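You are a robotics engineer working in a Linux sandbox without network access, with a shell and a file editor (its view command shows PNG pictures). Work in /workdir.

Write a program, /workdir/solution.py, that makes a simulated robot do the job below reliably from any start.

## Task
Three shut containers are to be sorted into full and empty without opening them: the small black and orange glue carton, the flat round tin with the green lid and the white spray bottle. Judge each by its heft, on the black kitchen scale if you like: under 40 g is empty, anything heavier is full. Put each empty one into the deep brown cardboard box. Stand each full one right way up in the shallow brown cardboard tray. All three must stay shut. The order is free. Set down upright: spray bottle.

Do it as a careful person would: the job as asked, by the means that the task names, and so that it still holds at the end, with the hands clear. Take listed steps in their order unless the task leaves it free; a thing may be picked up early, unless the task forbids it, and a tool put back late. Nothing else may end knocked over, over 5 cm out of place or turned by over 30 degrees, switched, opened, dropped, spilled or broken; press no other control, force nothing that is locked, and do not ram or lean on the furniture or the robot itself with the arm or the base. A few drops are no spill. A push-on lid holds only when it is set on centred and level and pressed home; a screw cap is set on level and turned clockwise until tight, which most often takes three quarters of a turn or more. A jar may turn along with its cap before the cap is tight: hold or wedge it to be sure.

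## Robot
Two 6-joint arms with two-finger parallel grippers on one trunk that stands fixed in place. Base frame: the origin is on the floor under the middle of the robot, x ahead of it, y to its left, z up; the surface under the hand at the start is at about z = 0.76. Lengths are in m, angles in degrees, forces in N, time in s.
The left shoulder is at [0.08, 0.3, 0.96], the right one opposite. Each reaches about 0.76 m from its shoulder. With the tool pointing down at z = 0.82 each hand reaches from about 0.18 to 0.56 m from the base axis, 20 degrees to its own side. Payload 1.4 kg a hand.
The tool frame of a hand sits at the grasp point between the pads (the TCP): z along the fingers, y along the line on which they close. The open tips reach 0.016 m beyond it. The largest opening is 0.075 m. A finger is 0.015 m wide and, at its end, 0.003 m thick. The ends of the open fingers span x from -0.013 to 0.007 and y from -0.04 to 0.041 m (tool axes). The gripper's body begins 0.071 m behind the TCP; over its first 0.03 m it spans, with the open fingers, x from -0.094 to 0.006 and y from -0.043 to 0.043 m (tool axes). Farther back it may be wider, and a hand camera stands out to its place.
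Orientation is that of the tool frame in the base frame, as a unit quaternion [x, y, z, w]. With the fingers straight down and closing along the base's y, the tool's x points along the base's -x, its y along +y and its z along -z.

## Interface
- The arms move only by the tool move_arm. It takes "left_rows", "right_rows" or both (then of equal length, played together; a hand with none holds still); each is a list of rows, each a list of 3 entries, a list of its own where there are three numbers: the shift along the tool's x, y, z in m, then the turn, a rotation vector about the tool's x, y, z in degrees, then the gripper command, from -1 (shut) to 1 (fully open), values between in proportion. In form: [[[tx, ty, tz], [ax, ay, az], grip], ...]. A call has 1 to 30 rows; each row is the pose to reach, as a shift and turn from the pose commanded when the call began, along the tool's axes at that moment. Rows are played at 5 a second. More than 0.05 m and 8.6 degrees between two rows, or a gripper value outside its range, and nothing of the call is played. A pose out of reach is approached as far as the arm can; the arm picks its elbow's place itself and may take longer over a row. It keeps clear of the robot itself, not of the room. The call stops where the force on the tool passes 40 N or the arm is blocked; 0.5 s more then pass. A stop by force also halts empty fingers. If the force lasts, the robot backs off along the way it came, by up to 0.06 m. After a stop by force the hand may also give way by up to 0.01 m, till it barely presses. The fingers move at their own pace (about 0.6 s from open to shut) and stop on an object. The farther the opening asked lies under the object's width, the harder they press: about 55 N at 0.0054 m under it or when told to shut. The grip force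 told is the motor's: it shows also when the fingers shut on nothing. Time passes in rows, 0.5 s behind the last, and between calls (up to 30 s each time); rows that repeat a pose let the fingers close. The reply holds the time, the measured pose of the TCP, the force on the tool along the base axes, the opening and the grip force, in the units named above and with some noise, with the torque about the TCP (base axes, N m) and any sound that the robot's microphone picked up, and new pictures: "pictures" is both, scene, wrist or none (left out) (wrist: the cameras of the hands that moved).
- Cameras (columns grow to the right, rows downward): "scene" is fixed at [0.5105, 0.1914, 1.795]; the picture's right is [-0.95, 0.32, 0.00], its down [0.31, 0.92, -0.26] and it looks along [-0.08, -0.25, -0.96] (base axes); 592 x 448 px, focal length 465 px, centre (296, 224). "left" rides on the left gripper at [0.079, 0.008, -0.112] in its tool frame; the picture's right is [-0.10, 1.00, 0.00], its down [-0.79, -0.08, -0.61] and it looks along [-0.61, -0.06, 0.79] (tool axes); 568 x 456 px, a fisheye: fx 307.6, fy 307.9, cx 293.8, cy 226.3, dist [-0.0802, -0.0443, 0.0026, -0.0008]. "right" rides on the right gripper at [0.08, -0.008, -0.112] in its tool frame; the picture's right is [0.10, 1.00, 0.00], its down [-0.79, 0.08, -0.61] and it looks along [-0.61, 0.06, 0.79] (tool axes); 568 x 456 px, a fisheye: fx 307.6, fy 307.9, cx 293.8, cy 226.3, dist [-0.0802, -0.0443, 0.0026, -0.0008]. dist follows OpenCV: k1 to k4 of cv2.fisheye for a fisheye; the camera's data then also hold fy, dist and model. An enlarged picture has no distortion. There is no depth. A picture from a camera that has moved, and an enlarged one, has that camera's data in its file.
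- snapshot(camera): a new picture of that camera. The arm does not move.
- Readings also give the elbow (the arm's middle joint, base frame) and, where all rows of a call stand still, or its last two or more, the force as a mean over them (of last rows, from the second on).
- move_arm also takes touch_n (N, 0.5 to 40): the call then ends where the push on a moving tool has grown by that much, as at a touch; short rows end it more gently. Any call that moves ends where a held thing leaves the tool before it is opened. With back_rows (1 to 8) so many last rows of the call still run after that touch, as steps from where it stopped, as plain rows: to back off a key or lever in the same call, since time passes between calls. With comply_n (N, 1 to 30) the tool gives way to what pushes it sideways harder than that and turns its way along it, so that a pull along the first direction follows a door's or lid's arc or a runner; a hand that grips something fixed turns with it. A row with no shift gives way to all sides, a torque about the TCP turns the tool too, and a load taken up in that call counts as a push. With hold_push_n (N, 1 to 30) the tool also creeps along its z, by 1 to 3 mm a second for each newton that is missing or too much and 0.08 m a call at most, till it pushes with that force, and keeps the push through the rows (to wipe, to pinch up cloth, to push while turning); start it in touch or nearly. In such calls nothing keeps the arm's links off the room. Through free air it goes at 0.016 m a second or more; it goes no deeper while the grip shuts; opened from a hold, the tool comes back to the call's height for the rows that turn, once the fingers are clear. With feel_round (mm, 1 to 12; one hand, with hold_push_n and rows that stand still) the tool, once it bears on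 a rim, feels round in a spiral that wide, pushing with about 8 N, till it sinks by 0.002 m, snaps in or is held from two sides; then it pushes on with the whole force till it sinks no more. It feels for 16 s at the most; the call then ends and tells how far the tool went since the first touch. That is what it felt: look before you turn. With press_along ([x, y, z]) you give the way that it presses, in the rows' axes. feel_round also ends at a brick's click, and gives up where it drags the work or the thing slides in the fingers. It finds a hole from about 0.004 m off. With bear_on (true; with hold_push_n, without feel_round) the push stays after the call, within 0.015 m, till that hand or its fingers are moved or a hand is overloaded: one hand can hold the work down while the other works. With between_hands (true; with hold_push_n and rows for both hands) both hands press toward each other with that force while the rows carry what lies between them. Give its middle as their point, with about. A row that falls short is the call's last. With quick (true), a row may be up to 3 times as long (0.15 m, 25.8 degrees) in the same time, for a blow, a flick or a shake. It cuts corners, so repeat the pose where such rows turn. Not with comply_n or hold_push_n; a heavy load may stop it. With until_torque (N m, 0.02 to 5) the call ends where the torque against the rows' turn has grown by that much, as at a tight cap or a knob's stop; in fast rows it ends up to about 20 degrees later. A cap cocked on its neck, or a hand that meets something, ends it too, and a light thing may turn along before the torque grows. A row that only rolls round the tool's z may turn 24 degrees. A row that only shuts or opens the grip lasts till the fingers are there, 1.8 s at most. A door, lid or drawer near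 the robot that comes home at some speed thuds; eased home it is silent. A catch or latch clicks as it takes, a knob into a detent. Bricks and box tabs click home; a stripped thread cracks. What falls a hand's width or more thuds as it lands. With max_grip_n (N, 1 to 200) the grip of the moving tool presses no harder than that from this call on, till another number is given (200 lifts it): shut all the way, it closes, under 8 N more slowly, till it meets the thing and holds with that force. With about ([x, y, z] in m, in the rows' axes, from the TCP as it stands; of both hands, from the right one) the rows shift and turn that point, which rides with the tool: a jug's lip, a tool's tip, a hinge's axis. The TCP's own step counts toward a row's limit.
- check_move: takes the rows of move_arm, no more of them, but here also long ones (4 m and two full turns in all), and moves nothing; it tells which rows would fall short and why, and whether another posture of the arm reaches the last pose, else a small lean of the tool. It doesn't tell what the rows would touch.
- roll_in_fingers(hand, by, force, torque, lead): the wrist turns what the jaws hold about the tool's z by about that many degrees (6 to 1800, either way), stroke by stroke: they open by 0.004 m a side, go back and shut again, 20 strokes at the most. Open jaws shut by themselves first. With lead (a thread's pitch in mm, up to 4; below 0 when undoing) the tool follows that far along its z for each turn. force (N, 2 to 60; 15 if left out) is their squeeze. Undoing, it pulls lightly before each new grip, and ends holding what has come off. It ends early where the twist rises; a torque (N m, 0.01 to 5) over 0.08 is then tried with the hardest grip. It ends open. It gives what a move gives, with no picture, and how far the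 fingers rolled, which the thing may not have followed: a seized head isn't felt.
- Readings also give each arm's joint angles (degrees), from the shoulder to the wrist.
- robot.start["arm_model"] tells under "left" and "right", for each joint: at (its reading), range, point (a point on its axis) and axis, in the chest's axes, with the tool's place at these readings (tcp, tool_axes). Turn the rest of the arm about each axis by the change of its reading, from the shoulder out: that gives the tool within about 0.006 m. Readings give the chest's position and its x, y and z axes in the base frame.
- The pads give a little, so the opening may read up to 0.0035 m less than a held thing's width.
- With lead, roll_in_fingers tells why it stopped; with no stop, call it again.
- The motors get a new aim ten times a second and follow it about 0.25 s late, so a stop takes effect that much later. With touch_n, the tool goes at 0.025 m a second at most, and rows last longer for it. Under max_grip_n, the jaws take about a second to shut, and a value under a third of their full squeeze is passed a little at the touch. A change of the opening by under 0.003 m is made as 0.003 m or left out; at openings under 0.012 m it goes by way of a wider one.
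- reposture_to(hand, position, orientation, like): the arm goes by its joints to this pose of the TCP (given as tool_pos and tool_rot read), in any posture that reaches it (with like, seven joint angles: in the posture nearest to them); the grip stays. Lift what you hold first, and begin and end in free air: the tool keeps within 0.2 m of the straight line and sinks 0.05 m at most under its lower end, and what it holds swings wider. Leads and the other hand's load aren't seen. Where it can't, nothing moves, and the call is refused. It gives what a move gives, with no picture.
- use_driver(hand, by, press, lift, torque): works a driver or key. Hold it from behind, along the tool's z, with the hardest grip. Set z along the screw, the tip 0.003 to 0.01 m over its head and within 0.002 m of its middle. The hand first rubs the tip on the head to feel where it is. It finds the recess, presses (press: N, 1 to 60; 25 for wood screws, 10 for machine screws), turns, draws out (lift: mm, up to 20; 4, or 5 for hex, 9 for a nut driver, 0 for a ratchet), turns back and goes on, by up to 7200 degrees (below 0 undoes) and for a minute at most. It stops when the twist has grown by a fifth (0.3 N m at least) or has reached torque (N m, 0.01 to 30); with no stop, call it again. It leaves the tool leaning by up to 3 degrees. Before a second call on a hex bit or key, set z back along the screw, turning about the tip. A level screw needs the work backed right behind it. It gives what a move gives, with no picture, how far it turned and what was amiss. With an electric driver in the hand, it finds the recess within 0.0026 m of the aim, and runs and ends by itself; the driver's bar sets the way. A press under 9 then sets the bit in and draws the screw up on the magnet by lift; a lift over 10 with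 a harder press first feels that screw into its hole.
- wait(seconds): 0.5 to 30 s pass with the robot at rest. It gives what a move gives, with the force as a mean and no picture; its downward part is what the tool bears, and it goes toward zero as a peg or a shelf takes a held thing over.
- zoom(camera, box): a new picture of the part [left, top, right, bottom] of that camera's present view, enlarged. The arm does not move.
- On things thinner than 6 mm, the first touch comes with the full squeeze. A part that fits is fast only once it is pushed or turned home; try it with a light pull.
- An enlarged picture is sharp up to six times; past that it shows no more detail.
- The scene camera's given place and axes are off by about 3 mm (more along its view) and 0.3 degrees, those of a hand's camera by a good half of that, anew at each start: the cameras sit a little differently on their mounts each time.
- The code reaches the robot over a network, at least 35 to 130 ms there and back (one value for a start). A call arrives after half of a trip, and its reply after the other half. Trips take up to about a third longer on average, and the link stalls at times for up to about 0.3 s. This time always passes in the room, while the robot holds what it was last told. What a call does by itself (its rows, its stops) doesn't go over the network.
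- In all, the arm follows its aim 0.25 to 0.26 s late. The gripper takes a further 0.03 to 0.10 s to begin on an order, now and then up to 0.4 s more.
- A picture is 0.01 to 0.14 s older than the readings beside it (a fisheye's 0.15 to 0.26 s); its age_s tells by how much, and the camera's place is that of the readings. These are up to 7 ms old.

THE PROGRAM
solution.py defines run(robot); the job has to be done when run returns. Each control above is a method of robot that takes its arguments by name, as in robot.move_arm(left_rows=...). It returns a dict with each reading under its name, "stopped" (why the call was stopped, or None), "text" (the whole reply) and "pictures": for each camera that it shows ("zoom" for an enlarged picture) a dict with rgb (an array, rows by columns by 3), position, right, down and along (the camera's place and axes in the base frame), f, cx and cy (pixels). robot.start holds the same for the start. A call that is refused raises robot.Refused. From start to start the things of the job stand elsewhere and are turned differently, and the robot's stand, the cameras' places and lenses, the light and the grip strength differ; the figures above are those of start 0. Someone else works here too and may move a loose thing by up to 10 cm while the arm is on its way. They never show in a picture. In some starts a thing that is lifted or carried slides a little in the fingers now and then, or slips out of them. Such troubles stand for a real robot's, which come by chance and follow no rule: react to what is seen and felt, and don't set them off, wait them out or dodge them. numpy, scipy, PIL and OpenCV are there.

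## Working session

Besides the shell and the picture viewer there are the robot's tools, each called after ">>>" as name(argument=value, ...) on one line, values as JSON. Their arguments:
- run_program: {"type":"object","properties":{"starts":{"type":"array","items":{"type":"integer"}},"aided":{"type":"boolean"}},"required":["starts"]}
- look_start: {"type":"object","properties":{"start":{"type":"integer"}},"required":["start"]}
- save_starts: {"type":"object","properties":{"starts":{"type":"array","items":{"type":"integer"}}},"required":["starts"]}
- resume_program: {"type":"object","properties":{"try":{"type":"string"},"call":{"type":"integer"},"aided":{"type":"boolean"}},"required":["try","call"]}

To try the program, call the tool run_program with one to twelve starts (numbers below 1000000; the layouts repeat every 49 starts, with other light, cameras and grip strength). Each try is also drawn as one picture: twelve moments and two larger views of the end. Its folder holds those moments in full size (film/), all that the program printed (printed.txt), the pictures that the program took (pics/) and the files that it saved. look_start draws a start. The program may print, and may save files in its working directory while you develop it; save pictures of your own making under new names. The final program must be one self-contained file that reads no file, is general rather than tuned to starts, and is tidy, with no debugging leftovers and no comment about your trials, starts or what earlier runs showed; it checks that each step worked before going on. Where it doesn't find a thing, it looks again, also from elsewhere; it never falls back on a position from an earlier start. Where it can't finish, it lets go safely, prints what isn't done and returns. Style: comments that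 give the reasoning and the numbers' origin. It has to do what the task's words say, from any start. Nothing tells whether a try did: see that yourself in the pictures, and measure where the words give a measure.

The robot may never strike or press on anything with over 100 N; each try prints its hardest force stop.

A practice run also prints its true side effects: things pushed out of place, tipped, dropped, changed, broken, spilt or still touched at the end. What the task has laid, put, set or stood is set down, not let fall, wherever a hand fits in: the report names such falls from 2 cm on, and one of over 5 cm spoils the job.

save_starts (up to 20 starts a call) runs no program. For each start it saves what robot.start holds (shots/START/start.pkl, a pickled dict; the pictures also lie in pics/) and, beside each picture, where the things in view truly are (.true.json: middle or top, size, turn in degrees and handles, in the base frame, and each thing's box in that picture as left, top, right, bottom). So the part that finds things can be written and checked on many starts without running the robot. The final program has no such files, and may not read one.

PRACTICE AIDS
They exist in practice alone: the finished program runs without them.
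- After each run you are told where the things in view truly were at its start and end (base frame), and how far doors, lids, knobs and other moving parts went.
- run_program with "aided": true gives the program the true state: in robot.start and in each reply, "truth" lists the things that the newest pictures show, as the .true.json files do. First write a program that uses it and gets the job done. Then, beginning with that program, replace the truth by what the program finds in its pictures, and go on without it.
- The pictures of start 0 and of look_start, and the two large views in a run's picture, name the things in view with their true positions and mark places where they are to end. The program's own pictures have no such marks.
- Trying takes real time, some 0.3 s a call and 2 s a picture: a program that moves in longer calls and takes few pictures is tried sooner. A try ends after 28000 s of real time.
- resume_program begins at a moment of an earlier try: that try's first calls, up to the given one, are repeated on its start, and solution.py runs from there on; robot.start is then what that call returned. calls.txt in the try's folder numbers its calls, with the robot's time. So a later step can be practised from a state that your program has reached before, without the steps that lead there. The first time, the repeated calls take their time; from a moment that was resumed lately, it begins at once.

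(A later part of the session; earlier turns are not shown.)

>>> run_program(starts=[156,157,158,159,160,161,162,163,164,165,166,167])

```text
start 156: the program ran to its end; ended at 593 s after 292 calls; force stops 0; side effects: none; picture: runs/049_start156/film.png
truly, at the start (base frame, m): glue box middle [0.449, -0.009, 0.773], turned 9.0 degrees; packing box middle [0.577, -0.138, 0.802], turned -3.0 degrees; carton lid top [0.522, 0.303, 0.764], turned 159.0 degrees; spray bottle middle [0.493, 0.131, 0.895], turned 22.0 degrees; kitchen scale tare button middle [0.444, -0.475, 0.779], slid to -0.0 (shut 0.0, open 0.002); kitchen scale middle [0.53, -0.42, 0.769], turned -90.0 degrees; spray bottle trigger middle [0.459, 0.117, 0.985], turned to -0.0 degrees (shut 0.0, open 20.0); glue box flap middle [0.399, -0.017, 0.777], turned to 90.0 degrees (shut 90.0, open 0.0); slotted base middle [0.72, -0.26, 0.763], turned 94.0 degrees; tin lid middle [0.6, 0.0, 0.774], turned 90.0 degrees; engraved panel middle [0.758, -0.423, 0.761], turned 96.0 degrees; box lid middle [0.522, 0.303, 0.772], turned 159.0 degrees; plain panel middle [0.748, -0.547, 0.761], turned 85.0 degrees
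truly, at the end (base frame, m): glue box middle [0.481, -0.125, 0.777], turned -3.0 degrees; packing box middle [0.484, -0.125, 0.802], turned -3.0 degrees; needle tin middle [0.458, 0.327, 0.771], turned 100.0 degrees; carton lid top [0.522, 0.303, 0.764], turned 159.0 degrees; spray bottle middle [0.56, 0.283, 0.899], turned 23.0 degrees
truly, parts that move: kitchen scale tare button slides from 0 (shut) to 2 (open) mm: -0 at the start, -0 to -0 on the way, -0 at the end; spray bottle trigger turns from 0 (shut) to 20 (open) degrees: -0 at the start, -0 to -0 on the way, -0 at the end; glue box flap turns from 90 (shut) to 0 (open) degrees: 90 at the start, 90 to 90 on the way, 90 at the end
The bottle weighs about 774 g.
The tin weighs 57 g.
The carton weighs 6 g.
All three are sorted.

start 157: the program ran to its end; ended at 466 s after 273 calls; force stops 0; side effects: none; picture: runs/049_start157/film.png
truly, at the start (base frame, m): glue box middle [0.437, -0.034, 0.773], turned -87.0 degrees; packing box middle [0.515, -0.247, 0.802], turned -1.0 degrees; needle tin middle [0.6, -0.1, 0.768], turned 90.0 degrees; carton lid top [0.486, 0.307, 0.764], turned 95.0 degrees; spray bottle middle [0.687, -0.121, 0.895], turned 82.0 degrees; box lid middle [0.486, 0.307, 0.772], turned 95.0 degrees; kitchen scale middle [0.53, -0.52, 0.769], turned -90.0 degrees; kitchen scale tare button middle [0.444, -0.575, 0.779], slid to -0.0 (shut 0.0, open 0.002); glue box flap middle [0.434, 0.016, 0.777], turned to 90.0 degrees (shut 90.0, open 0.0); tin lid middle [0.6, -0.1, 0.774], turned 90.0 degrees; mixing cup middle [0.7, 0.25, 0.781], turned 90.0 degrees; spray bottle trigger middle [0.682, -0.158, 0.985], turned to -0.0 degrees (shut 0.0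, open 20.0); slotted base middle [0.72, -0.36, 0.763], turned 94.0 degrees; glue cap middle [0.77, 0.306, 0.771], turned -144.0 degrees; napkin holder middle [0.765, 0.125, 0.797], turned 88.0 degrees; napkin holder middle [0.765, -0.125, 0.797], turned 93.0 degrees
truly, at the end (base frame, m): glue box middle [0.491, -0.249, 0.777], turned 179.0 degrees; packing box middle [0.515, -0.247, 0.802], turned -1.0 degrees; needle tin middle [0.491, 0.259, 0.771], turned 141.0 degrees; carton lid top [0.486, 0.307, 0.764], turned 95.0 degrees; spray bottle middle [0.48, 0.342, 0.899], turned 158.0 degrees
truly, parts that move: kitchen scale tare button slides from 0 (shut) to 2 (open) mm: -0 at the start, -0 to -0 on the way, -0 at the end; glue box flap turns from 90 (shut) to 0 (open) degrees: 90 at the start, 90 to 90 on the way, 90 at the end; spray bottle trigger turns from 0 (shut) to 20 (open) degrees: -0 at the start, -0 to -0 on the way, -0 at the end
The carton weighs 6 g.
The tin weighs 57 g.
The bottle weighs about 893 g.
All three are sorted.

start 158: the program ran to its end; ended at 535 s after 250 calls; force stops 0; side effects: none; picture: runs/049_start158/film.png
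truly, at the start (base frame, m): glue box middle [0.449, 0.108, 0.773], turned 107.0 degrees; packing box middle [0.44, -0.159, 0.802], turned -8.0 degrees; needle tin middle [0.55, 0.0, 0.768], turned 90.0 degrees; carton lid top [0.453, 0.315, 0.764], turned 87.0 degrees; spray bottle middle [0.597, 0.109, 0.895], turned -127.0 degrees; box lid middle [0.453, 0.315, 0.772], turned 87.0 degrees; kitchen scale middle [0.48, -0.42, 0.769], turned -90.0 degrees; kitchen scale tare button middle [0.394, -0.475, 0.779], slid to -0.0 (shut 0.0, open 0.002); glue box flap middle [0.464, 0.06, 0.777], turned to 90.0 degrees (shut 90.0, open 0.0); mixing cup middle [0.65, 0.35, 0.781], turned 90.0 degrees; spray bottle trigger middle [0.619, 0.138, 0.985], turned to -0.0 degrees (shut 0.0, open 20.0); slotted base middle [0.67, -0.26, 0.763], turned 94.0 degrees; napkin holder middle [0.715, 0.225, 0.797], turned 88.0 degrees; tin lid middle [0.55, 0.0, 0.774], turned 90.0 degrees; engraved panel middle [0.708, -0.423, 0.761], turned 96.0 degrees; glue cap middle [0.72, 0.406, 0.771], turned -144.0 degrees
truly, at the end (base frame, m): glue box middle [0.437, -0.158, 0.777], turned -7.0 degrees; packing box middle [0.44, -0.159, 0.802], turned -8.0 degrees; needle tin middle [0.453, 0.385, 0.771], turned 28.0 degrees; carton lid top [0.453, 0.315, 0.764], turned 87.0 degrees; spray bottle middle [0.453, 0.271, 0.899], turned -122.0 degrees
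truly, parts that move: kitchen scale tare button slides from 0 (shut) to 2 (open) mm: -0 at the start, -0 to -0 on the way, -0 at the end; glue box flap turns from 90 (shut) to 0 (open) degrees: 90 at the start, 90 to 90 on the way, 90 at the end; spray bottle trigger turns from 0 (shut) to 20 (open) degrees: -0 at the start, -0 to -0 on the way, -0 at the end
The carton weighs 6 g.
The bottle weighs about 793 g.
The tin weighs 57 g.
All three are sorted.

start 159: the program ran to its end; ended at 399 s after 222 calls; force stops 0; side effects: none; picture: runs/049_start159/film.png
truly, at the start (base frame, m): glue box middle [0.446, -0.04, 0.773], turned 70.0 degrees; packing box middle [0.494, -0.274, 0.802], turned 176.0 degrees; needle tin middle [0.6, -0.1, 0.768], turned 90.0 degrees; carton lid top [0.489, 0.285, 0.764], turned -110.0 degrees; spray bottle middle [0.666, 0.096, 0.895], turned 72.0 degrees; box lid middle [0.489, 0.285, 0.772], turned -110.0 degrees; glue box flap middle [0.429, -0.088, 0.777], turned to 90.0 degrees (shut 90.0, open 0.0); kitchen scale middle [0.53, -0.52, 0.769], turned -90.0 degrees; kitchen scale tare button middle [0.444, -0.575, 0.779], slid to -0.0 (shut 0.0, open 0.002); tin lid middle [0.6, -0.1, 0.774], turned 90.0 degrees; mixing cup middle [0.7, 0.25, 0.781], turned 90.0 degrees; slotted base middle [0.72, -0.36, 0.763], turned 94.0 degrees; spray bottle trigger middle [0.655, 0.061, 0.985], turned to -0.0 degrees (shut 0.0, open 20.0); glue cap middle [0.77, 0.306, 0.771], turned -144.0 degrees; napkin holder middle [0.765, -0.125, 0.797], turned 93.0 degrees; napkin holder middle [0.765, 0.125, 0.797], turned 88.0 degrees
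truly, at the end (base frame, m): glue box middle [0.458, -0.27, 0.777], turned -3.0 degrees; packing box middle [0.494, -0.274, 0.802], turned 176.0 degrees; needle tin middle [0.461, 0.214, 0.771], turned 130.0 degrees; spray bottle middle [0.495, 0.311, 0.899], turned 56.0 degrees
truly, parts that move: glue box flap turns from 90 (shut) to 0 (open) degrees: 90 at the start, 90 to 90 on the way, 90 at the end; kitchen scale tare button slides from 0 (shut) to 2 (open) mm: -0 at the start, -0 to -0 on the way, -0 at the end; spray bottle trigger turns from 0 (shut) to 20 (open) degrees: -0 at the start, -0 to -0 on the way, -0 at the end
The carton weighs 6 g.
The tin weighs 57 g.
The bottle weighs about 808 g.
All three are sorted.

start 160: the program ran to its end; ended at 464 s after 243 calls; force stops 0; side effects: none; picture: runs/049_start160/film.png
truly, at the start (base frame, m): glue box middle [0.471, 0.004, 0.773], turned 84.0 degrees; packing box middle [0.483, -0.239, 0.802], turned -56.0 degrees; needle tin middle [0.55, -0.05, 0.768], turned 90.0 degrees; carton lid top [0.452, 0.32, 0.764], turned -45.0 degrees; spray bottle middle [0.568, 0.081, 0.895], turned -50.0 degrees; box lid middle [0.452, 0.32, 0.772], turned -45.0 degrees; kitchen scale middle [0.48, -0.47, 0.769], turned -90.0 degrees; kitchen scale tare button middle [0.394, -0.525, 0.779], slid to -0.0 (shut 0.0, open 0.002); spray bottle trigger middle [0.545, 0.109, 0.985], turned to -0.0 degrees (shut 0.0, open 20.0); mixing cup middle [0.65, 0.3, 0.781], turned 90.0 degrees; glue box flap middle [0.465, -0.046, 0.777], turned to 90.0 degrees (shut 90.0, open 0.0); slotted base middle [0.67, -0.31, 0.763], turned 94.0 degrees; tin lid middle [0.55, -0.05, 0.774],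 turned 90.0 degrees; glue cap middle [0.72, 0.356, 0.771], turned -144.0 degrees; napkin holder middle [0.715, 0.175, 0.797], turned 88.0 degrees; engraved panel middle [0.708, -0.473, 0.761], turned 96.0 degrees
truly, at the end (base frame, m): glue box middle [0.477, -0.236, 0.777], turned -56.0 degrees; packing box middle [0.483, -0.239, 0.802], turned -56.0 degrees; needle tin middle [0.485, 0.288, 0.771], turned 164.0 degrees; carton lid top [0.452, 0.32, 0.764], turned -46.0 degrees; spray bottle middle [0.418, 0.358, 0.899], turned 0.0 degrees; spray bottle trigger middle [0.381, 0.358, 0.989], turned to -0.0 degrees (shut 0.0, open 20.0)
truly, parts that move: kitchen scale tare button slides from 0 (shut) to 2 (open) mm: -0 at the start, -0 to -0 on the way, -0 at the end; spray bottle trigger turns from 0 (shut) to 20 (open) degrees: -0 at the start, -0 to -0 on the way, -0 at the end; glue box flap turns from 90 (shut) to 0 (open) degrees: 90 at the start, 90 to 90 on the way, 90 at the end
The carton weighs 6 g.
The tin weighs 57 g.
The bottle weighs about 796 g.
All three are sorted.

start 161: the program ran to its end; ended at 563 s after 295 calls; force stops 0; side effects: none; picture: runs/049_start161/film.png
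truly, at the start (base frame, m): glue box middle [0.547, 0.035, 0.773], turned 98.0 degrees; packing box middle [0.515, -0.255, 0.802], turned -166.0 degrees; needle tin middle [0.65, -0.05, 0.768], turned 90.0 degrees; carton lid top [0.555, 0.324, 0.764], turned -33.0 degrees; spray bottle middle [0.679, 0.091, 0.895], turned -149.0 degrees; box lid middle [0.555, 0.324, 0.772], turned -33.0 degrees; kitchen scale tare button middle [0.494, -0.525, 0.779], slid to -0.0 (shut 0.0, open 0.002); kitchen scale middle [0.58, -0.47, 0.769], turned -90.0 degrees; glue box flap middle [0.555, -0.015, 0.777], turned to 90.0 degrees (shut 90.0, open 0.0); mixing cup middle [0.75, 0.3, 0.781], turned 90.0 degrees; tin lid middle [0.65, -0.05, 0.774], turned 90.0 degrees; spray bottle trigger middle [0.71, 0.11, 0.985], turned to -0.0 degrees (shut 0.0, open 20.0); slotted base middle [0.77, -0.31, 0.763], turned 94.0 degrees; glue cap middle [0.82, 0.356, 0.771], turned -144.0 degrees; napkin holder middle [0.815, 0.175, 0.797], turned 88.0 degrees
truly, at the end (base frame, m): glue box middle [0.481, -0.266, 0.777], turned 14.0 degrees; packing box middle [0.516, -0.255, 0.802], turned -166.0 degrees; carton lid top [0.555, 0.324, 0.764], turned -33.0 degrees; spray bottle middle [0.599, 0.297, 0.899], turned -168.0 degrees
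truly, parts that move: kitchen scale tare button slides from 0 (shut) to 2 (open) mm: -0 at the start, -0 to -0 on the way, -0 at the end; glue box flap turns from 90 (shut) to 0 (open) degrees: 90 at the start, 90 to 90 on the way, 90 at the end; spray bottle trigger turns from 0 (shut) to 20 (open) degrees: -0 at the start, -0 to -0 on the way, -0 at the end
Trying again: the carton isn't where it seemed to be.
The carton weighs 5 g.
The tin weighs 57 g.
The bottle weighs about 826 g.
All three are sorted.

start 162: the program ran to its end; ended at 617 s after 307 calls; force stops 1, the hardest at 40 N; side effects: none; picture: runs/049_start162/film.png
truly, at the start (base frame, m): glue box middle [0.364, 0.028, 0.773], turned 145.0 degrees; packing box middle [0.37, -0.211, 0.802], turned -25.0 degrees; needle tin middle [0.5, -0.05, 0.768], turned 90.0 degrees; carton lid top [0.415, 0.282, 0.764], turned -28.0 degrees; spray bottle middle [0.523, 0.05, 0.895], turned 180.0 degrees; box lid middle [0.415, 0.282, 0.772], turned -28.0 degrees; kitchen scale middle [0.43, -0.47, 0.769], turned -90.0 degrees; mixing cup middle [0.6, 0.3, 0.781], turned 90.0 degrees; kitchen scale tare button middle [0.344, -0.525, 0.779], slid to -0.0 (shut 0.0, open 0.002); slotted base middle [0.62, -0.31, 0.763], turned 94.0 degrees; tin lid middle [0.5, -0.05, 0.774], turned 90.0 degrees; glue cap middle [0.67, 0.356, 0.771], turned -144.0 degrees; napkin holder middle [0.665, 0.175, 0.797], turned 88.0 degrees; spray bottle trigger middle [0.559, 0.05, 0.985], turned to -0.0 degrees (shut 0.0, open 20.0); glue box flap middle [0.406, -0.001, 0.777], turned to 90.0 degrees (shut 90.0, open 0.0); glue tube middle [0.707, 0.375, 0.766], turned -144.0 degrees
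truly, at the end (base frame, m): glue box middle [0.372, -0.213, 0.777], turned 155.0 degrees; packing box middle [0.37, -0.211, 0.802], turned -25.0 degrees; needle tin middle [0.352, 0.313, 0.771], turned 80.0 degrees; carton lid top [0.416, 0.282, 0.764], turned -28.0 degrees; spray bottle middle [0.458, 0.253, 0.899], turned -163.0 degrees
truly, parts that move: kitchen scale tare button slides from 0 (shut) to 2 (open) mm: -0 at the start, -0 to -0 on the way, -0 at the end; spray bottle trigger turns from 0 (shut) to 20 (open) degrees: -0 at the start, -0 to -0 on the way, -0 at the end; glue box flap turns from 90 (shut) to 0 (open) degrees: 90 at the start, 90 to 90 on the way, 90 at the end
The carton weighs 5 g.
The bottle weighs about 731 g.
The tin weighs 57 g.
Trying again: the tin has slipped out.
Trying again: the tin has slipped out.
Trying again: the left arm was stopped in row 10 (left hand): the force on the tool passed its limit at 40 N (the readings are from after the stop); the commanded pose is now the measured one.
All three are sorted.

start 163: the program ran to its end; ended at 544 s after 275 calls; force stops 0; side effects: glue box broken; picture: runs/049_start163/film.png
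truly, at the start (base frame, m): glue box middle [0.447, 0.0, 0.773], turned -180.0 degrees; packing box middle [0.39, -0.212, 0.802], turned -84.0 degrees; needle tin middle [0.55, -0.05, 0.768], turned 90.0 degrees; carton lid top [0.465, 0.34, 0.764], turned -64.0 degrees; spray bottle middle [0.445, 0.127, 0.895], turned 45.0 degrees; box lid middle [0.465, 0.34, 0.772], turned -64.0 degrees; kitchen scale middle [0.48, -0.47, 0.769], turned -90.0 degrees; spray bottle trigger middle [0.419, 0.101, 0.985], turned to -0.0 degrees (shut 0.0, open 20.0); kitchen scale tare button middle [0.394, -0.525, 0.779], slid to -0.0 (shut 0.0, open 0.002); mixing cup middle [0.65, 0.3, 0.781], turned 90.0 degrees; slotted base middle [0.67, -0.31, 0.763], turned 94.0 degrees; tin lid middle [0.55, -0.05, 0.774], turned 90.0 degrees; glue box flap middle [0.497, 0.0, 0.777], turned to 90.0 degrees (shut 90.0, open 0.0); glue cap middle [0.72, 0.356, 0.771], turned -144.0 degrees; napkin holder middle [0.715, 0.175, 0.797], turned 88.0 degrees; engraved panel middle [0.708, -0.473, 0.761], turned 96.0 degrees
truly, at the end (base frame, m): glue box middle [0.387, -0.219, 0.777], turned 97.0 degrees; packing box middle [0.39, -0.212, 0.802], turned -84.0 degrees; carton lid top [0.467, 0.342, 0.764], turned -64.0 degrees; spray bottle middle [0.485, 0.303, 0.899], turned -18.0 degrees
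truly, parts that move: spray bottle trigger turns from 0 (shut) to 20 (open) degrees: -0 at the start, -0 to -0 on the way, -0 at the end; kitchen scale tare button slides from 0 (shut) to 2 (open) mm: -0 at the start, -0 to -0 on the way, -0 at the end; glue box flap turns from 90 (shut) to 0 (open) degrees: 90 at the start, 90 to 90 on the way, 90 at the end
Trying again: the carton isn't where it seemed to be.
The carton weighs 6 g.
The tin weighs 57 g.
The bottle weighs about 838 g.
Trying again: the bottle has met something.
Trying again: the bottle has slipped out.
All three are sorted.

start 164: the program ran to its end; ended at 434 s after 232 calls; force stops 0; side effects: none; picture: runs/049_start164/film.png
truly, at the start (base frame, m): glue box middle [0.373, -0.066, 0.773], turned -2.0 degrees; packing box middle [0.476, -0.244, 0.802], turned 100.0 degrees; needle tin middle [0.55, -0.05, 0.768], turned 90.0 degrees; carton lid top [0.469, 0.242, 0.764], turned -31.0 degrees; spray bottle middle [0.618, 0.073, 0.895], turned -177.0 degrees; box lid middle [0.469, 0.242, 0.772], turned -31.0 degrees; kitchen scale middle [0.48, -0.47, 0.769], turned -90.0 degrees; kitchen scale tare button middle [0.394, -0.525, 0.779], slid to -0.0 (shut 0.0, open 0.002); glue box flap middle [0.323, -0.065, 0.777], turned to 90.0 degrees (shut 90.0, open 0.0); mixing cup middle [0.65, 0.3, 0.781], turned 90.0 degrees; slotted base middle [0.67, -0.31, 0.763], turned 94.0 degrees; tin lid middle [0.55, -0.05, 0.774], turned 90.0 degrees; glue cap middle [0.72, 0.356, 0.771], turned -144.0 degrees; napkin holder middle [0.715, 0.175, 0.797], turned 88.0 degrees; spray bottle trigger middle [0.655, 0.075, 0.985], turned to -0.0 degrees (shut 0.0, open 20.0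); engraved panel middle [0.708, -0.473, 0.761], turned 96.0 degrees
truly, at the end (base frame, m): glue box middle [0.472, -0.243, 0.777], turned -80.0 degrees; packing box middle [0.476, -0.244, 0.802], turned 100.0 degrees; carton lid top [0.47, 0.242, 0.764], turned -31.0 degrees; spray bottle middle [0.508, 0.214, 0.899], turned -167.0 degrees
truly, parts that move: kitchen scale tare button slides from 0 (shut) to 2 (open) mm: -0 at the start, -0 to -0 on the way, -0 at the end; glue box flap turns from 90 (shut) to 0 (open) degrees: 90 at the start, 90 to 90 on the way, 90 at the end; spray bottle trigger turns from 0 (shut) to 20 (open) degrees: -0 at the start, -0 to -0 on the way, -0 at the end
The carton weighs 6 g.
The tin weighs 57 g.
The bottle weighs about 832 g.
All three are sorted.

start 165: the program ran to its end; ended at 799 s after 391 calls; force stops 0; side effects: none; picture: runs/049_start165/film.png
truly, at the start (base frame, m): glue box middle [0.366, -0.045, 0.773], turned -39.0 degrees; packing box middle [0.421, -0.254, 0.802], turned 166.0 degrees; needle tin middle [0.55, -0.1, 0.768], turned 90.0 degrees; carton lid top [0.467, 0.253, 0.764], turned 126.0 degrees; spray bottle middle [0.594, 0.028, 0.895], turned 171.0 degrees; box lid middle [0.467, 0.253, 0.772], turned 126.0 degrees; kitchen scale middle [0.48, -0.52, 0.769], turned -90.0 degrees; tin lid middle [0.55, -0.1, 0.774], turned 90.0 degrees; mixing cup middle [0.65, 0.25, 0.781], turned 90.0 degrees; kitchen scale tare button middle [0.394, -0.575, 0.779], slid to -0.0 (shut 0.0, open 0.002); slotted base middle [0.67, -0.36, 0.763], turned 94.0 degrees; glue box flap middle [0.326, -0.014, 0.777], turned to 90.0 degrees (shut 90.0, open 0.0); glue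 cap middle [0.72, 0.306, 0.771], turned -144.0 degrees; napkin holder middle [0.715, -0.125, 0.797], turned 93.0 degrees; napkin holder middle [0.715, 0.125, 0.797], turned 88.0 degrees; glue tube middle [0.757, 0.325, 0.766], turned -144.0 degrees
truly, at the end (base frame, m): glue box middle [0.386, -0.247, 0.777], turned -14.0 degrees; packing box middle [0.421, -0.254, 0.802], turned 166.0 degrees; spray bottle middle [0.506, 0.199, 0.899], turned 171.0 degrees
truly, parts that move: kitchen scale tare button slides from 0 (shut) to 2 (open) mm: -0 at the start, -0 to -0 on the way, -0 at the end; glue box flap turns from 90 (shut) to 0 (open) degrees: 90 at the start, 90 to 90 on the way, 90 at the end; spray bottle trigger turns from 0 (shut) to 20 (open) degrees: -0 at the start, -0 to -0 on the way, -0 at the end
The carton weighs 6 g.
The tin weighs 57 g.
Trying again: the tin has slipped out.
Trying again: the tin isn't where it seemed to be.
Trying again: the tin isn't where it seemed to be.
Trying again: the tin isn't where it seemed to be.
Trying again: the tin isn't where it seemed to be.
Trying again: the fingers haven't closed on the tin.
Trying again: the tin isn't where it seemed to be.
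Trying again: the tin has slipped out.
Trying again: the tin isn't where it seemed to be.
Trying again: the tin isn't where it seemed to be.
The bottle weighs about 775 g.
All three are sorted.

start 166: the program ran to its end; ended at 410 s after 227 calls; force stops 0; side effects: none; picture: runs/049_start166/film.png
truly, at the start (base frame, m): glue box middle [0.422, 0.033, 0.773], turned -156.0 degrees; packing box middle [0.51, -0.236, 0.802], turned -66.0 degrees; needle tin middle [0.55, -0.05, 0.768], turned 90.0 degrees; carton lid top [0.508, 0.267, 0.764], turned -112.0 degrees; spray bottle middle [0.587, 0.065, 0.895], turned -163.0 degrees; box lid middle [0.508, 0.267, 0.772], turned -112.0 degrees; kitchen scale middle [0.48, -0.47, 0.769], turned -90.0 degrees; kitchen scale tare button middle [0.394, -0.525, 0.779], slid to -0.0 (shut 0.0, open 0.002); mixing cup middle [0.65, 0.3, 0.781], turned 90.0 degrees; glue box flap middle [0.468, 0.054, 0.777], turned to 90.0 degrees (shut 90.0, open 0.0); slotted base middle [0.67, -0.31, 0.763], turned 94.0 degrees; tin lid middle [0.55, -0.05, 0.774], turned 90.0 degrees; spray bottle trigger middle [0.622, 0.076, 0.985], turned to -0.0 degrees (shut 0.0, open 20.0); glue cap middle [0.72, 0.356, 0.771], turned -144.0 degrees; napkin holder middle [0.715, 0.175, 0.797], turned 88.0 degrees; engraved panel middle [0.708, -0.473, 0.761], turned 96.0 degrees
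truly, at the end (base frame, m): glue box middle [0.444, -0.225, 0.777], turned 114.0 degrees; packing box middle [0.443, -0.215, 0.802], turned -66.0 degrees; carton lid top [0.509, 0.267, 0.764], turned -112.0 degrees; spray bottle middle [0.515, 0.308, 0.899], turned -142.0 degrees
truly, parts that move: kitchen scale tare button slides from 0 (shut) to 2 (open) mm: -0 at the start, -0 to -0 on the way, -0 at the end; glue box flap turns from 90 (shut) to 0 (open) degrees: 90 at the start, 90 to 90 on the way, 90 at the end; spray bottle trigger turns from 0 (shut) to 20 (open) degrees: -0 at the start, -0 to -0 on the way, -0 at the end
The carton weighs 6 g.
The tin weighs 57 g.
The bottle weighs about 798 g.
All three are sorted.

start 167: the program ran to its end; ended at 490 s after 253 calls; force stops 0; side effects: none; picture: runs/049_start167/film.png
truly, at the start (base frame, m): glue box middle [0.39, 0.116, 0.773], turned -118.0 degrees; packing box middle [0.413, -0.183, 0.802], turned -20.0 degrees; needle tin middle [0.5, 0.0, 0.768], turned 90.0 degrees; carton lid top [0.405, 0.327, 0.764], turned -28.0 degrees; spray bottle middle [0.56, 0.128, 0.895], turned 111.0 degrees; kitchen scale middle [0.43, -0.42, 0.769], turned -90.0 degrees; kitchen scale tare button middle [0.344, -0.475, 0.779], slid to -0.0 (shut 0.0, open 0.002); slotted base middle [0.62, -0.26, 0.763], turned 94.0 degrees; engraved panel middle [0.658, -0.423, 0.761], turned 96.0 degrees; glue box flap middle [0.413, 0.161, 0.777], turned to 90.0 degrees (shut 90.0, open 0.0); tin lid middle [0.5, 0.0, 0.774], turned 90.0 degrees; spray bottle trigger middle [0.573, 0.093, 0.985], turned to -0.0 degrees (shut 0.0, open 20.0); plain panel middle [0.648, -0.547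, 0.761], turned 85.0 degrees; box lid middle [0.405, 0.327, 0.772], turned -28.0 degrees; napkin holder middle [0.665, -0.025, 0.797], turned 93.0 degrees; wooden letter n middle [0.63, -0.645, 0.761], turned 65.0 degrees
truly, at the end (base frame, m): glue box middle [0.422, -0.185, 0.777], turned 160.0 degrees; packing box middle [0.413, -0.183, 0.802], turned -20.0 degrees; spray bottle middle [0.452, 0.296, 0.899], turned -178.0 degrees
truly, parts that move: kitchen scale tare button slides from 0 (shut) to 2 (open) mm: -0 at the start, -0 to -0 on the way, -0 at the end; glue box flap turns from 90 (shut) to 0 (open) degrees: 90 at the start, 90 to 90 on the way, 90 at the end; spray bottle trigger turns from 0 (shut) to 20 (open) degrees: -0 at the start, -0 to -0 on the way, -0 at the end
Trying again: the carton isn't where it seemed to be.
The carton weighs 6 g.
The tin weighs 57 g.
The bottle weighs about 755 g.
All three are sorted.
```

```bash
cd /workdir; ls runs/049_start163 runs/049_start163/film; head -c 1500 runs/049_start163/calls.txt; cat runs/049_start163/printed.txt
```

```text
runs/049_start163:
calls.txt
film
film.png
pics
printed.txt
solution.py

runs/049_start163/film:
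00_0s.png
01_40s.png
02_64s.png
03_98s.png
04_151s.png
05_197s.png
06_239s.png
07_317s.png
08_392s.png
09_472s.png
10_498s.png
11_544s.png
1 0.8 s reposture_to
2 3.0 s move_arm
3 6.9 s move_arm
4 7.7 s reposture_to
5 8.5 s reposture_to
6 10.8 s move_arm
7 14.6 s move_arm
8 15.4 s reposture_to
9 15.6 s snapshot
10 16.6 s zoom
11 16.8 s zoom
12 16.9 s zoom
13 17.9 s zoom
14 18.1 s zoom
15 21.1 s zoom
16 22.9 s zoom
17 23.4 s zoom
18 28.5 s move_arm
19 28.6 s snapshot
20 40.3 s move_arm
21 40.5 s snapshot
22 46.5 s move_arm
23 47.4 s reposture_to
24 51.8 s move_arm
25 52.0 s snapshot
26 59.4 s move_arm
27 59.5 s snapshot
28 64.3 s move_arm
29 64.4 s snapshot
30 71.5 s move_arm
31 72.3 s reposture_to
32 72.5 s snapshot
33 78.8 s move_arm
34 78.9 s snapshot
35 83.9 s move_arm
36 84.0 s snapshot
37 91.8 s move_arm
38 92.7 s reposture_to
39 97.6 s move_arm
40 101.8 s move_arm
41 101.9 s snapshot
42 109.1 s move_arm
43 113.1 s move_arm
44 114.0 s reposture_to
45 114.1 s snapshot
46 114.5 s zoom
47 114.7 s zoom
48 116.3 s zoom
49 122.3 s move_arm
50 122.4 s snapshot
51 130.9 s move_arm
52 131.7 s reposture_to
53 136.7 s move_arm
54 141.2 s move_arm
55 141.3 s snapshot
56 144.7 s move_arm
57 147.0 s move_arm
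58 147.1 s snapshot
59 150.6 s move_arm
60 153.0 s move_arm
61 157.8 s move_arm
62 159.8 s move_arm
63 164.1 s move_arm
64 168.1 s move_arm
65 168.2 s snapshot
66 168.7 s snapshot
67 170.8 s move_arm
68 174.4 s move_arm
69 176.4 s move_arm
70 177.3 s reposture_to
71 178.5 s move_arm
72 181.5 s move_arm
73 181.7 s snapshot
74 186.5 s move_arm
75 186.7 s snapshot
76 188.3 s zoom
77 188.5 s zoom
78 188.7 s snapshot
79 19Trying again: the carton isn't where it seemed to be.
The carton weighs 6 g.
The tin weighs 57 g.
The bottle weighs about 838 g.
Trying again: the bottle has met something.
Trying again: the bottle has slipped out.
All three are sorted.
```

```bash
cd /workdir; cat src/30_arm.py
```

```text
# ---------------------------------------------------------------------------------------------
# The arms. A "pose" is (x, y, z, heading, tilt) of the TCP: the fingers close along a level
# line and point down, leaning by the tilt towards the heading. A carried thing stays upright
# as long as the tilt stays the same.
# ---------------------------------------------------------------------------------------------

SIDES = {"left": 1, "right": -1}
# Link sizes, read off robot.start["arm_model"]. Of its seven joint angles the third never moves.
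MOVING_JOINTS = [0, 1, 3, 4, 5, 6]
UPPER_ARM, FOREARM, WRIST_LINK = 0.264, np.array([0.245, 0, 0.06]), 0.074
WRIST_TO_TCP = np.array([0.044, 0, 0.1663])
# The joints' ranges, less room for the allowances below and for keeping off stretched postures.
JOINT_LOW, JOINT_HIGH = rad([-100, -60, 23, -76, 15, -113]), rad([100, 110, 168, 85, 165, 113])
RESERVE = rad(3)                   # of that room, what a move may use up once it is under way
# Measured by holding a load and by approaching one pose from both sides.
STIFFNESS = np.array([80, 80, 80, 10, 10, 10.0])                   # N m per radian
FLEX = 0.0006                      # m per N by which a loaded hand hangs lower than it is read
STICTION = rad([0.2, 0.65, 0.5, 0.5, 0.35, 0.3])
PARKED = rad([-55, -20, 60, 70, 90, 0])       # swung outwards and up, out of the scene camera's way
WIDE_OPEN = 0.075
LENS = np.array([0.08, 0, -0.112])            # the hand's camera in the tool frame
BALL = unit([way for way in itertools.product((-1, 0, 1), repeat=3) if any(way)])
# How wrong the readings may be (standard deviations): joint offsets, the tool's turn and shift,
# the base's shift, and last a turn and a shift that hold only near the present posture.
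ERROR_SIZES = np.r_[rad([1, 1, 1, 2, 2, 2]), rad([2] * 3), [0.008] * 3, [0.01] * 3,
                    rad([0.4] * 3), [0.002] * 3]


class Trouble(Exception):
    """A step did not go as planned; the job goes on from a fresh look."""


def arm_base(side):
    return np.array([0.06, 0.3 * side, 0.96])


def forward(side, joints):
    """TCP, tool axes, and points along the arm (shoulder, elbow, forearm's end, wrist, its motor)."""
    q = np.moveaxis(joints, -1, 0)
    plane = turn(2, -side * q[0])
    shoulder = arm_base(side) + 0.02 * plane[..., 0]
    elbow = shoulder + UPPER_ARM * (plane @ turn(1, q[1]))[..., 2]
    forearm = plane @ turn(1, q[1] + q[2] - np.pi / 2)
    knuckle, link = elbow + forearm @ FOREARM, forearm @ turn(1, q[3])
    wrist = knuckle + WRIST_LINK * link[..., 0]
    axes = link @ turn(2, side * (q[4] - np.pi / 2)) @ turn(0, -side * q[5]) @ turn(1, np.pi / 2)
    points = np.stack([shoulder, elbow, knuckle, wrist, wrist + 0.045 * link[..., 2]], axis=-2)
    return wrist + axes @ WRIST_TO_TCP, axes, points


def inverse(side, tcp, axes):
    """Joint angles for TCP places and tool axes, elbow up.

    Where the arm is up to a centimetre too short it reaches as far as it can; beyond that, NaN.
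    """
    wrist = tcp - axes @ WRIST_TO_TCP - arm_base(side)
    swing = np.arctan2(wrist[..., 1], wrist[..., 0])
    local = turn(2, -swing) @ axes
    yaw = np.arcsin(local[..., 1, 2].clip(-1, 1))
    pitch = np.arctan2(-local[..., 2, 2], local[..., 0, 2])
    rest = turn(2, -yaw) @ turn(1, -pitch) @ local
    out = np.hypot(wrist[..., 0], wrist[..., 1]) - 0.02 - WRIST_LINK * np.cos(pitch)
    up = wrist[..., 2] + WRIST_LINK * np.sin(pitch)
    fore = norm(FOREARM)
    cosine = (out ** 2 + up ** 2 - UPPER_ARM ** 2 - fore ** 2) / (2 * UPPER_ARM * fore)
    bend = np.where(np.hypot(out, up) < UPPER_ARM + fore + 0.01, np.arccos(cosine.clip(-1, 0.99)), np.nan)
    shoulder = np.arctan2(out, up) - np.arctan2(fore * np.sin(bend), UPPER_ARM + fore * np.cos(bend))
    elbow = bend + np.arctan2(FOREARM[2], FOREARM[0])
    return np.stack([-side * swing, shoulder, elbow, pitch - shoulder - elbow + np.pi / 2,
                     np.pi / 2 + side * yaw, -side * np.arctan2(rest[..., 2, 1], rest[..., 1, 1])], axis=-1)


def pose_axes(poses):
    return turn(2, poses[..., 3]) @ turn(1, np.pi - poses[..., 4])


def raised(poses, by):
    return poses + np.multiply.outer(by, [0, 0, 1, 0, 0])


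def finger_outline(gap):
    """Corners of both fingers in the tool frame: three-cornered plates that thicken to the root."""
    levels = [(0.016, -0.013, 0.003), (0, -0.027, 0.008), (-0.025, -0.05, 0.015), (-0.05, -0.095, 0.028)]
    return [np.array([(x, side * (gap / 2 + y), z) for z, back, thick in levels
                      for x in (0.007, back) for y in (0, thick)]) for side in (1, -1)]


@functools.cache
def hand_balls(gap):
    """The hand as balls (x, y, z, radius) in the tool frame, sized from pictures of it."""
    balls = []
    for z, back, thick in [(0.0145, -0.013, 0.003), (0.007, -0.021, 0.006), (-0.002, -0.029, 0.009),
                           (-0.013, -0.039, 0.012), (-0.026, -0.051, 0.016), (-0.042, -0.08, 0.026)]:
        r = thick / 2
        for x in np.linspace(0.007 - r, back + r, 2 + int((0.007 - back) / (0.005 + thick))):
            balls += [(x, side * (gap / 2 + r), z, r) for side in (1, -1)]
    balls += [(x, y, -0.066, 0.012) for x in np.linspace(-0.084, -0.004, 6)
              for y in np.linspace(-0.036, 0.036, 5)]                                   # racks
    balls += [(x, y, -0.093, 0.022) for x in (-0.074, -0.044, -0.014) for y in (-0.022, 0, 0.022)]
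    balls += [(-0.044, 0, z, 0.035) for z in (-0.12, -0.145)]                           # wrist
    balls += [(x, 0, -0.125, 0.012) for x in (0.01, 0.03, 0.05)] + [(0.085, 0, -0.12, 0.026)]  # camera
    return np.array(balls)


class Arm:
    """One arm: its readings, what is known of their errors, and moves that allow for soft joints."""

    def __init__(self, robot, name):
        self.robot, self.name, self.side = robot, name, SIDES[name]
        self.errors, self.doubt = np.zeros(21), np.diag(ERROR_SIZES ** 2)
        self.looked_from = None        # joints at the last look with the hand's camera
        self.grasp = None              # how it holds a thing, if it does
        self.way_out = None            # a pose to back off to, while the hand is at a thing
        self.load = 0.0                # the weight that the commands allow for
        self.trim = np.zeros(6)        # and what they add to that, learnt on the way
        self.grip = 1.0
        self.note(robot.start)
        self.command, self.lead = self.joints, np.zeros(6)

    def note(self, reply):
        self.joints = rad(np.array(reply[self.name + "_joint angles"])[MOVING_JOINTS])
        self.tcp = np.array(reply[self.name + "_tool_pos"])
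        self.axes = Rotation.from_quat(reply[self.name + "_tool_rot"]).as_matrix()
        self.gap = reply[self.name + "_finger_gap"]
        exact = inverse(self.side, self.tcp, self.axes)     # the pose is read finer than the angles
        if np.all(abs(exact - self.joints) < rad(0.3)):
            self.joints = exact

    def truly(self, joints, errors=None):
        """Where the TCP, the tool's axes and the arm really are at these readings."""
        e = self.errors if errors is None else errors
        tcp, axes, points = forward(self.side, joints + e[:6])
        shift = e[12:15] + e[18:] - FLEX * self.load * UP
        return tcp + axes @ e[9:12] + shift, axes @ rotation(e[6:9] + e[15:18]), points + shift

    def joints_for(self, poses, slack=0.0):
        """The readings at which the hand really is in these poses; NaN where it can't be."""
        e, slack = self.errors, max(slack, RESERVE if self.grasp else 0.0)
        axes = pose_axes(poses) @ rotation(e[6:9] + e[15:18]).T
        shift = e[12:15] + e[18:] - FLEX * self.load * UP
        joints = inverse(self.side, poses[..., :3] - shift - axes @ e[9:12], axes) - e[:6]
        within = np.all((joints > JOINT_LOW - slack) & (joints < JOINT_HIGH + slack), axis=-1, keepdims=True)
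        return np.where(within, joints, np.nan)

    def pose(self):
        tcp, axes, _ = self.truly(self.joints)
        heading = np.arctan2(-axes[0, 1], axes[1, 1])
        return np.r_[tcp, heading, np.arctan2(axes[:, 2] @ turn(2, heading)[:, 0], -axes[2, 2])]

    def bodies(self, whole):
        """Corners of the convex pieces that cover the hand in pictures, or the `whole` arm."""
        tcp, axes, links = self.truly(self.joints)
        pieces = [*finger_outline(self.gap), block(-0.097, 0.009, -0.048, 0.048, -0.1, -0.056)]
        pieces = [tcp + (corners + 0.003 * unit(corners - corners.mean(axis=0))) @ axes.T for corners in pieces]
        if whole:
            rods = [(*links[k:k + 2], 0.055) for k in range(4)]
            rods += [(links[3], tcp + axes @ [-0.044, 0, -0.09], 0.05),
                     (tcp + axes @ [0, 0, -0.125], tcp + axes @ [0.09, 0, -0.12], 0.026)]
            pieces += [np.vstack([a + radius * BALL, b + radius * BALL]) for a, b, radius in rods]
        return pieces

    def expect(self):
        """Before a look: how the errors act on the hand's pose here, and that pose's covariance."""
        if self.looked_from is not None:
            # The local errors fade over some 30 degrees of joint travel.
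            kept = np.exp(-norm(self.joints - self.looked_from) / rad(30))
            fade = np.r_[np.ones(15), np.full(6, kept)]
            self.errors = self.errors * fade
            self.doubt = self.doubt * np.outer(fade, fade) + np.diag((1 - fade ** 2) * ERROR_SIZES ** 2)
        self.looked_from = self.joints
        tcp, axes, _ = self.truly(self.joints)
        nudged = [self.truly(self.joints, self.errors + nudge) for nudge in np.eye(21) * 1e-5]
        effect = np.array([np.r_[rotation_vector(a @ axes.T), p - tcp] for p, a, _ in nudged]).T / 1e-5
        return effect, effect @ self.doubt @ effect.T

    def learn(self, effect, before, change, after):
        """Kalman update: a look has moved the hand's pose by `change` and shrunk its covariance."""
        gain = self.doubt @ effect.T @ np.linalg.inv(before)
        self.errors = self.errors + gain @ change
        self.doubt = self.doubt - gain @ (before - after) @ gain.T

    def sag(self, joints):
        """How far each joint gives under one newton hanging from the TCP."""
        height = forward(self.side, joints)[0][..., 2]
        lever = np.stack([forward(self.side, joints + nudge)[0][..., 2] - height
                          for nudge in np.eye(6) * 1e-5], axis=-1) / 1e-5
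        return -lever / STIFFNESS

    def check(self, reply):
        """Note what a move has led to, and raise Trouble if it was stopped or the thing is gone."""
        self.note(reply)
        stopped = reply["stopped"] or ""
        # That stop halts the fingers too, so then their opening doesn't show the loss.
        slipped = self.holds() and (self.gap < self.grasp.width / 2 or "left the tool" in stopped)
        if slipped:
            self.grasp.slipped = True
        if slipped or stopped:
            self.bear(0.0 if slipped else self.load)
            self.anchor(self.joints - self.load * self.sag(self.joints))      # a stop changes the command
            raise Trouble(f"the {self.grasp.held.name} has slipped out" if slipped
                          else f"the {self.name} arm was {stopped}")

    def must_reach(self, joints):
        if np.isnan(joints).any():
            raise Trouble(f"the {self.name} arm can't reach along its way")

    def holds(self):
        return self.grasp is not None and not self.grasp.slipped

    def bear(self, load):
        self.load, self.trim = load, np.zeros(6)

    def play(self, commands, strides):
        """Command a path in joint space at so many metres a row, starting and ending softly."""
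        commands = np.vstack([self.command, commands])
        tcp, axes, _ = forward(self.side, commands)
        turned = norm(rotation_vector(axes[1:] @ np.swapaxes(axes[:-1], 1, 2)), axis=1)
        # 3.3 radians to the metre keep a 4 cm stride under the limit of 8.6 degrees a row.
        steps = np.maximum(norm(np.diff(tcp, axis=0), axis=1), turned / 3.3)
        way = np.r_[0, np.cumsum(steps / strides + 1e-9)]
        count = int(way[-1]) + 3
        pace = np.minimum(1, np.minimum(np.arange(1, count + 1), np.arange(count, 0, -1)) / 2.9)
        marks = np.r_[np.cumsum(pace) / pace.sum() * way[-1], way[-1]]
        stations = np.stack([np.interp(marks, way, angles) for angles in commands.T], axis=1)
        for part in np.array_split(stations, -(-len(stations) // 30)):
            origin, frame, _ = forward(self.side, self.command)
            tcp, axes, _ = forward(self.side, part)
            rows = [[shift.tolist(), np.degrees(spin).tolist(), self.grip]
                    for shift, spin in zip((tcp - origin) @ frame, rotation_vector(frame.T @ axes))]
            reply = self.robot.move_arm(**{self.name + "_rows": rows})
            self.command = part[-1]
            self.check(reply)

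    def creep(self, joints, learning=0.5):
        """One short step with a heavy thing in hand; what it misses by is made up in the next.

        Under 7 N the hand hangs some 8 cm and 15 degrees below its command. move_arm takes such a
        lag for a blockage and then lets the load sink, so these steps go by the joints instead.
        """
        self.must_reach(joints)
        friction = STICTION * (1 + 0.07 * self.load)          # it grows by half under 7 N
        self.lead = friction * np.clip((joints - self.joints) / rad(0.3), -1, 1)
        self.check(self.anchor(joints + self.lead + self.trim - self.load * self.sag(joints)))
        self.trim = self.trim + learning * (joints - self.joints)

    def follow(self, path, strides, trim=0.0):
        """Follow a joint path, leading each joint by its stiction."""
        path = np.atleast_2d(path)
        self.must_reach(path)
        if self.load:
            for joints in path:
                self.creep(joints)
                if norm(forward(self.side, joints)[0] - self.tcp) > 0.03:     # twice what friction explains
                    self.bear(self.load)
                    raise Trouble(f"the {self.grasp.held.name} has met something")
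        else:
            leans = [np.zeros(6)]
            for move in np.diff(np.vstack([self.joints, path]), axis=0):
                leans.append(np.clip(leans[-1] + move / rad(0.2), -1, 1))
            self.lead = STICTION * leans[-1]
            self.play(path + STICTION * leans[1:] + trim, strides)

    def heft(self):
        """The weight that hangs from the hand, judged by how far the joints have given way."""
        sag, given = self.sag(self.joints) / STICTION, (self.joints - self.command + self.lead) / STICTION
        return sag @ given / (sag @ sag)

    def relax(self):
        """Hand the load over to what it stands on, by drawing the command back to where the hand is."""
        steps = np.linspace(self.command, self.joints, 2 + int(self.load / 2))[1:]
        self.bear(0.0)
        for joints in steps:
            self.check(self.anchor(joints))

    def way_to(self, start, end):
        """Poses on the straight line; the heading turns by way of the arm's own direction."""
        ends = np.array([start, end])
        share = np.linspace(0, 1, 2 + int(max(norm(end[:3] - start[:3]) / 0.012,
                                              abs(wrap(end[3] - start[3])) / 0.1)))
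        poses = start + np.outer(share, end - start)
        bearing = np.arctan2(*(poses[:, :2] - arm_base(self.side)[:2]).T[::-1])
        poses[:, 3] = bearing + np.interp(share, [0, 1], wrap(ends[:, 3] - bearing[[0, -1]]))
        return poses

    def go(self, pose, stride, within=None, tries=3):
        """Go straight to a pose and, if asked, correct until the TCP is that near. Returns the miss."""
        path = self.joints_for(self.way_to(self.pose(), pose)[1:], RESERVE)
        self.follow(path, stride)
        trim = 0.0
        for _ in range(tries if within else 0):
            if norm(self.pose()[:3] - pose[:3]) < within:
                break
            trim = trim + 0.5 * (path[-1] - self.joints)
            self.follow(path[-1], stride, trim)
        return self.pose()[:3] - pose[:3]

    def open(self, gap):
        self.grip = float(np.clip(2 * gap / WIDE_OPEN - 1, -1, 1))
        self.note(self.robot.move_arm(**{self.name + "_rows": [[[0, 0, 0], [0, 0, 0], self.grip]] * 2}))

    def shut(self, force):
        self.grip = -1.0
        self.note(self.robot.move_arm(**{self.name + "_rows": [[[0, 0, 0], [0, 0, 0], -1]] * 4},
                                      max_grip_n=force))

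    def anchor(self, joints):
        """Give an absolute command; the relative rows after it then count from a known pose."""
        tcp, axes, _ = forward(self.side, joints)
        reply = self.robot.reposture_to(hand=self.name, position=tcp.tolist(),
                                        orientation=Rotation.from_matrix(axes).as_quat().tolist(),
                                        like=np.insert(np.degrees(joints), 2, 0).tolist())
        self.note(reply)
        self.command = joints
        return reply
```

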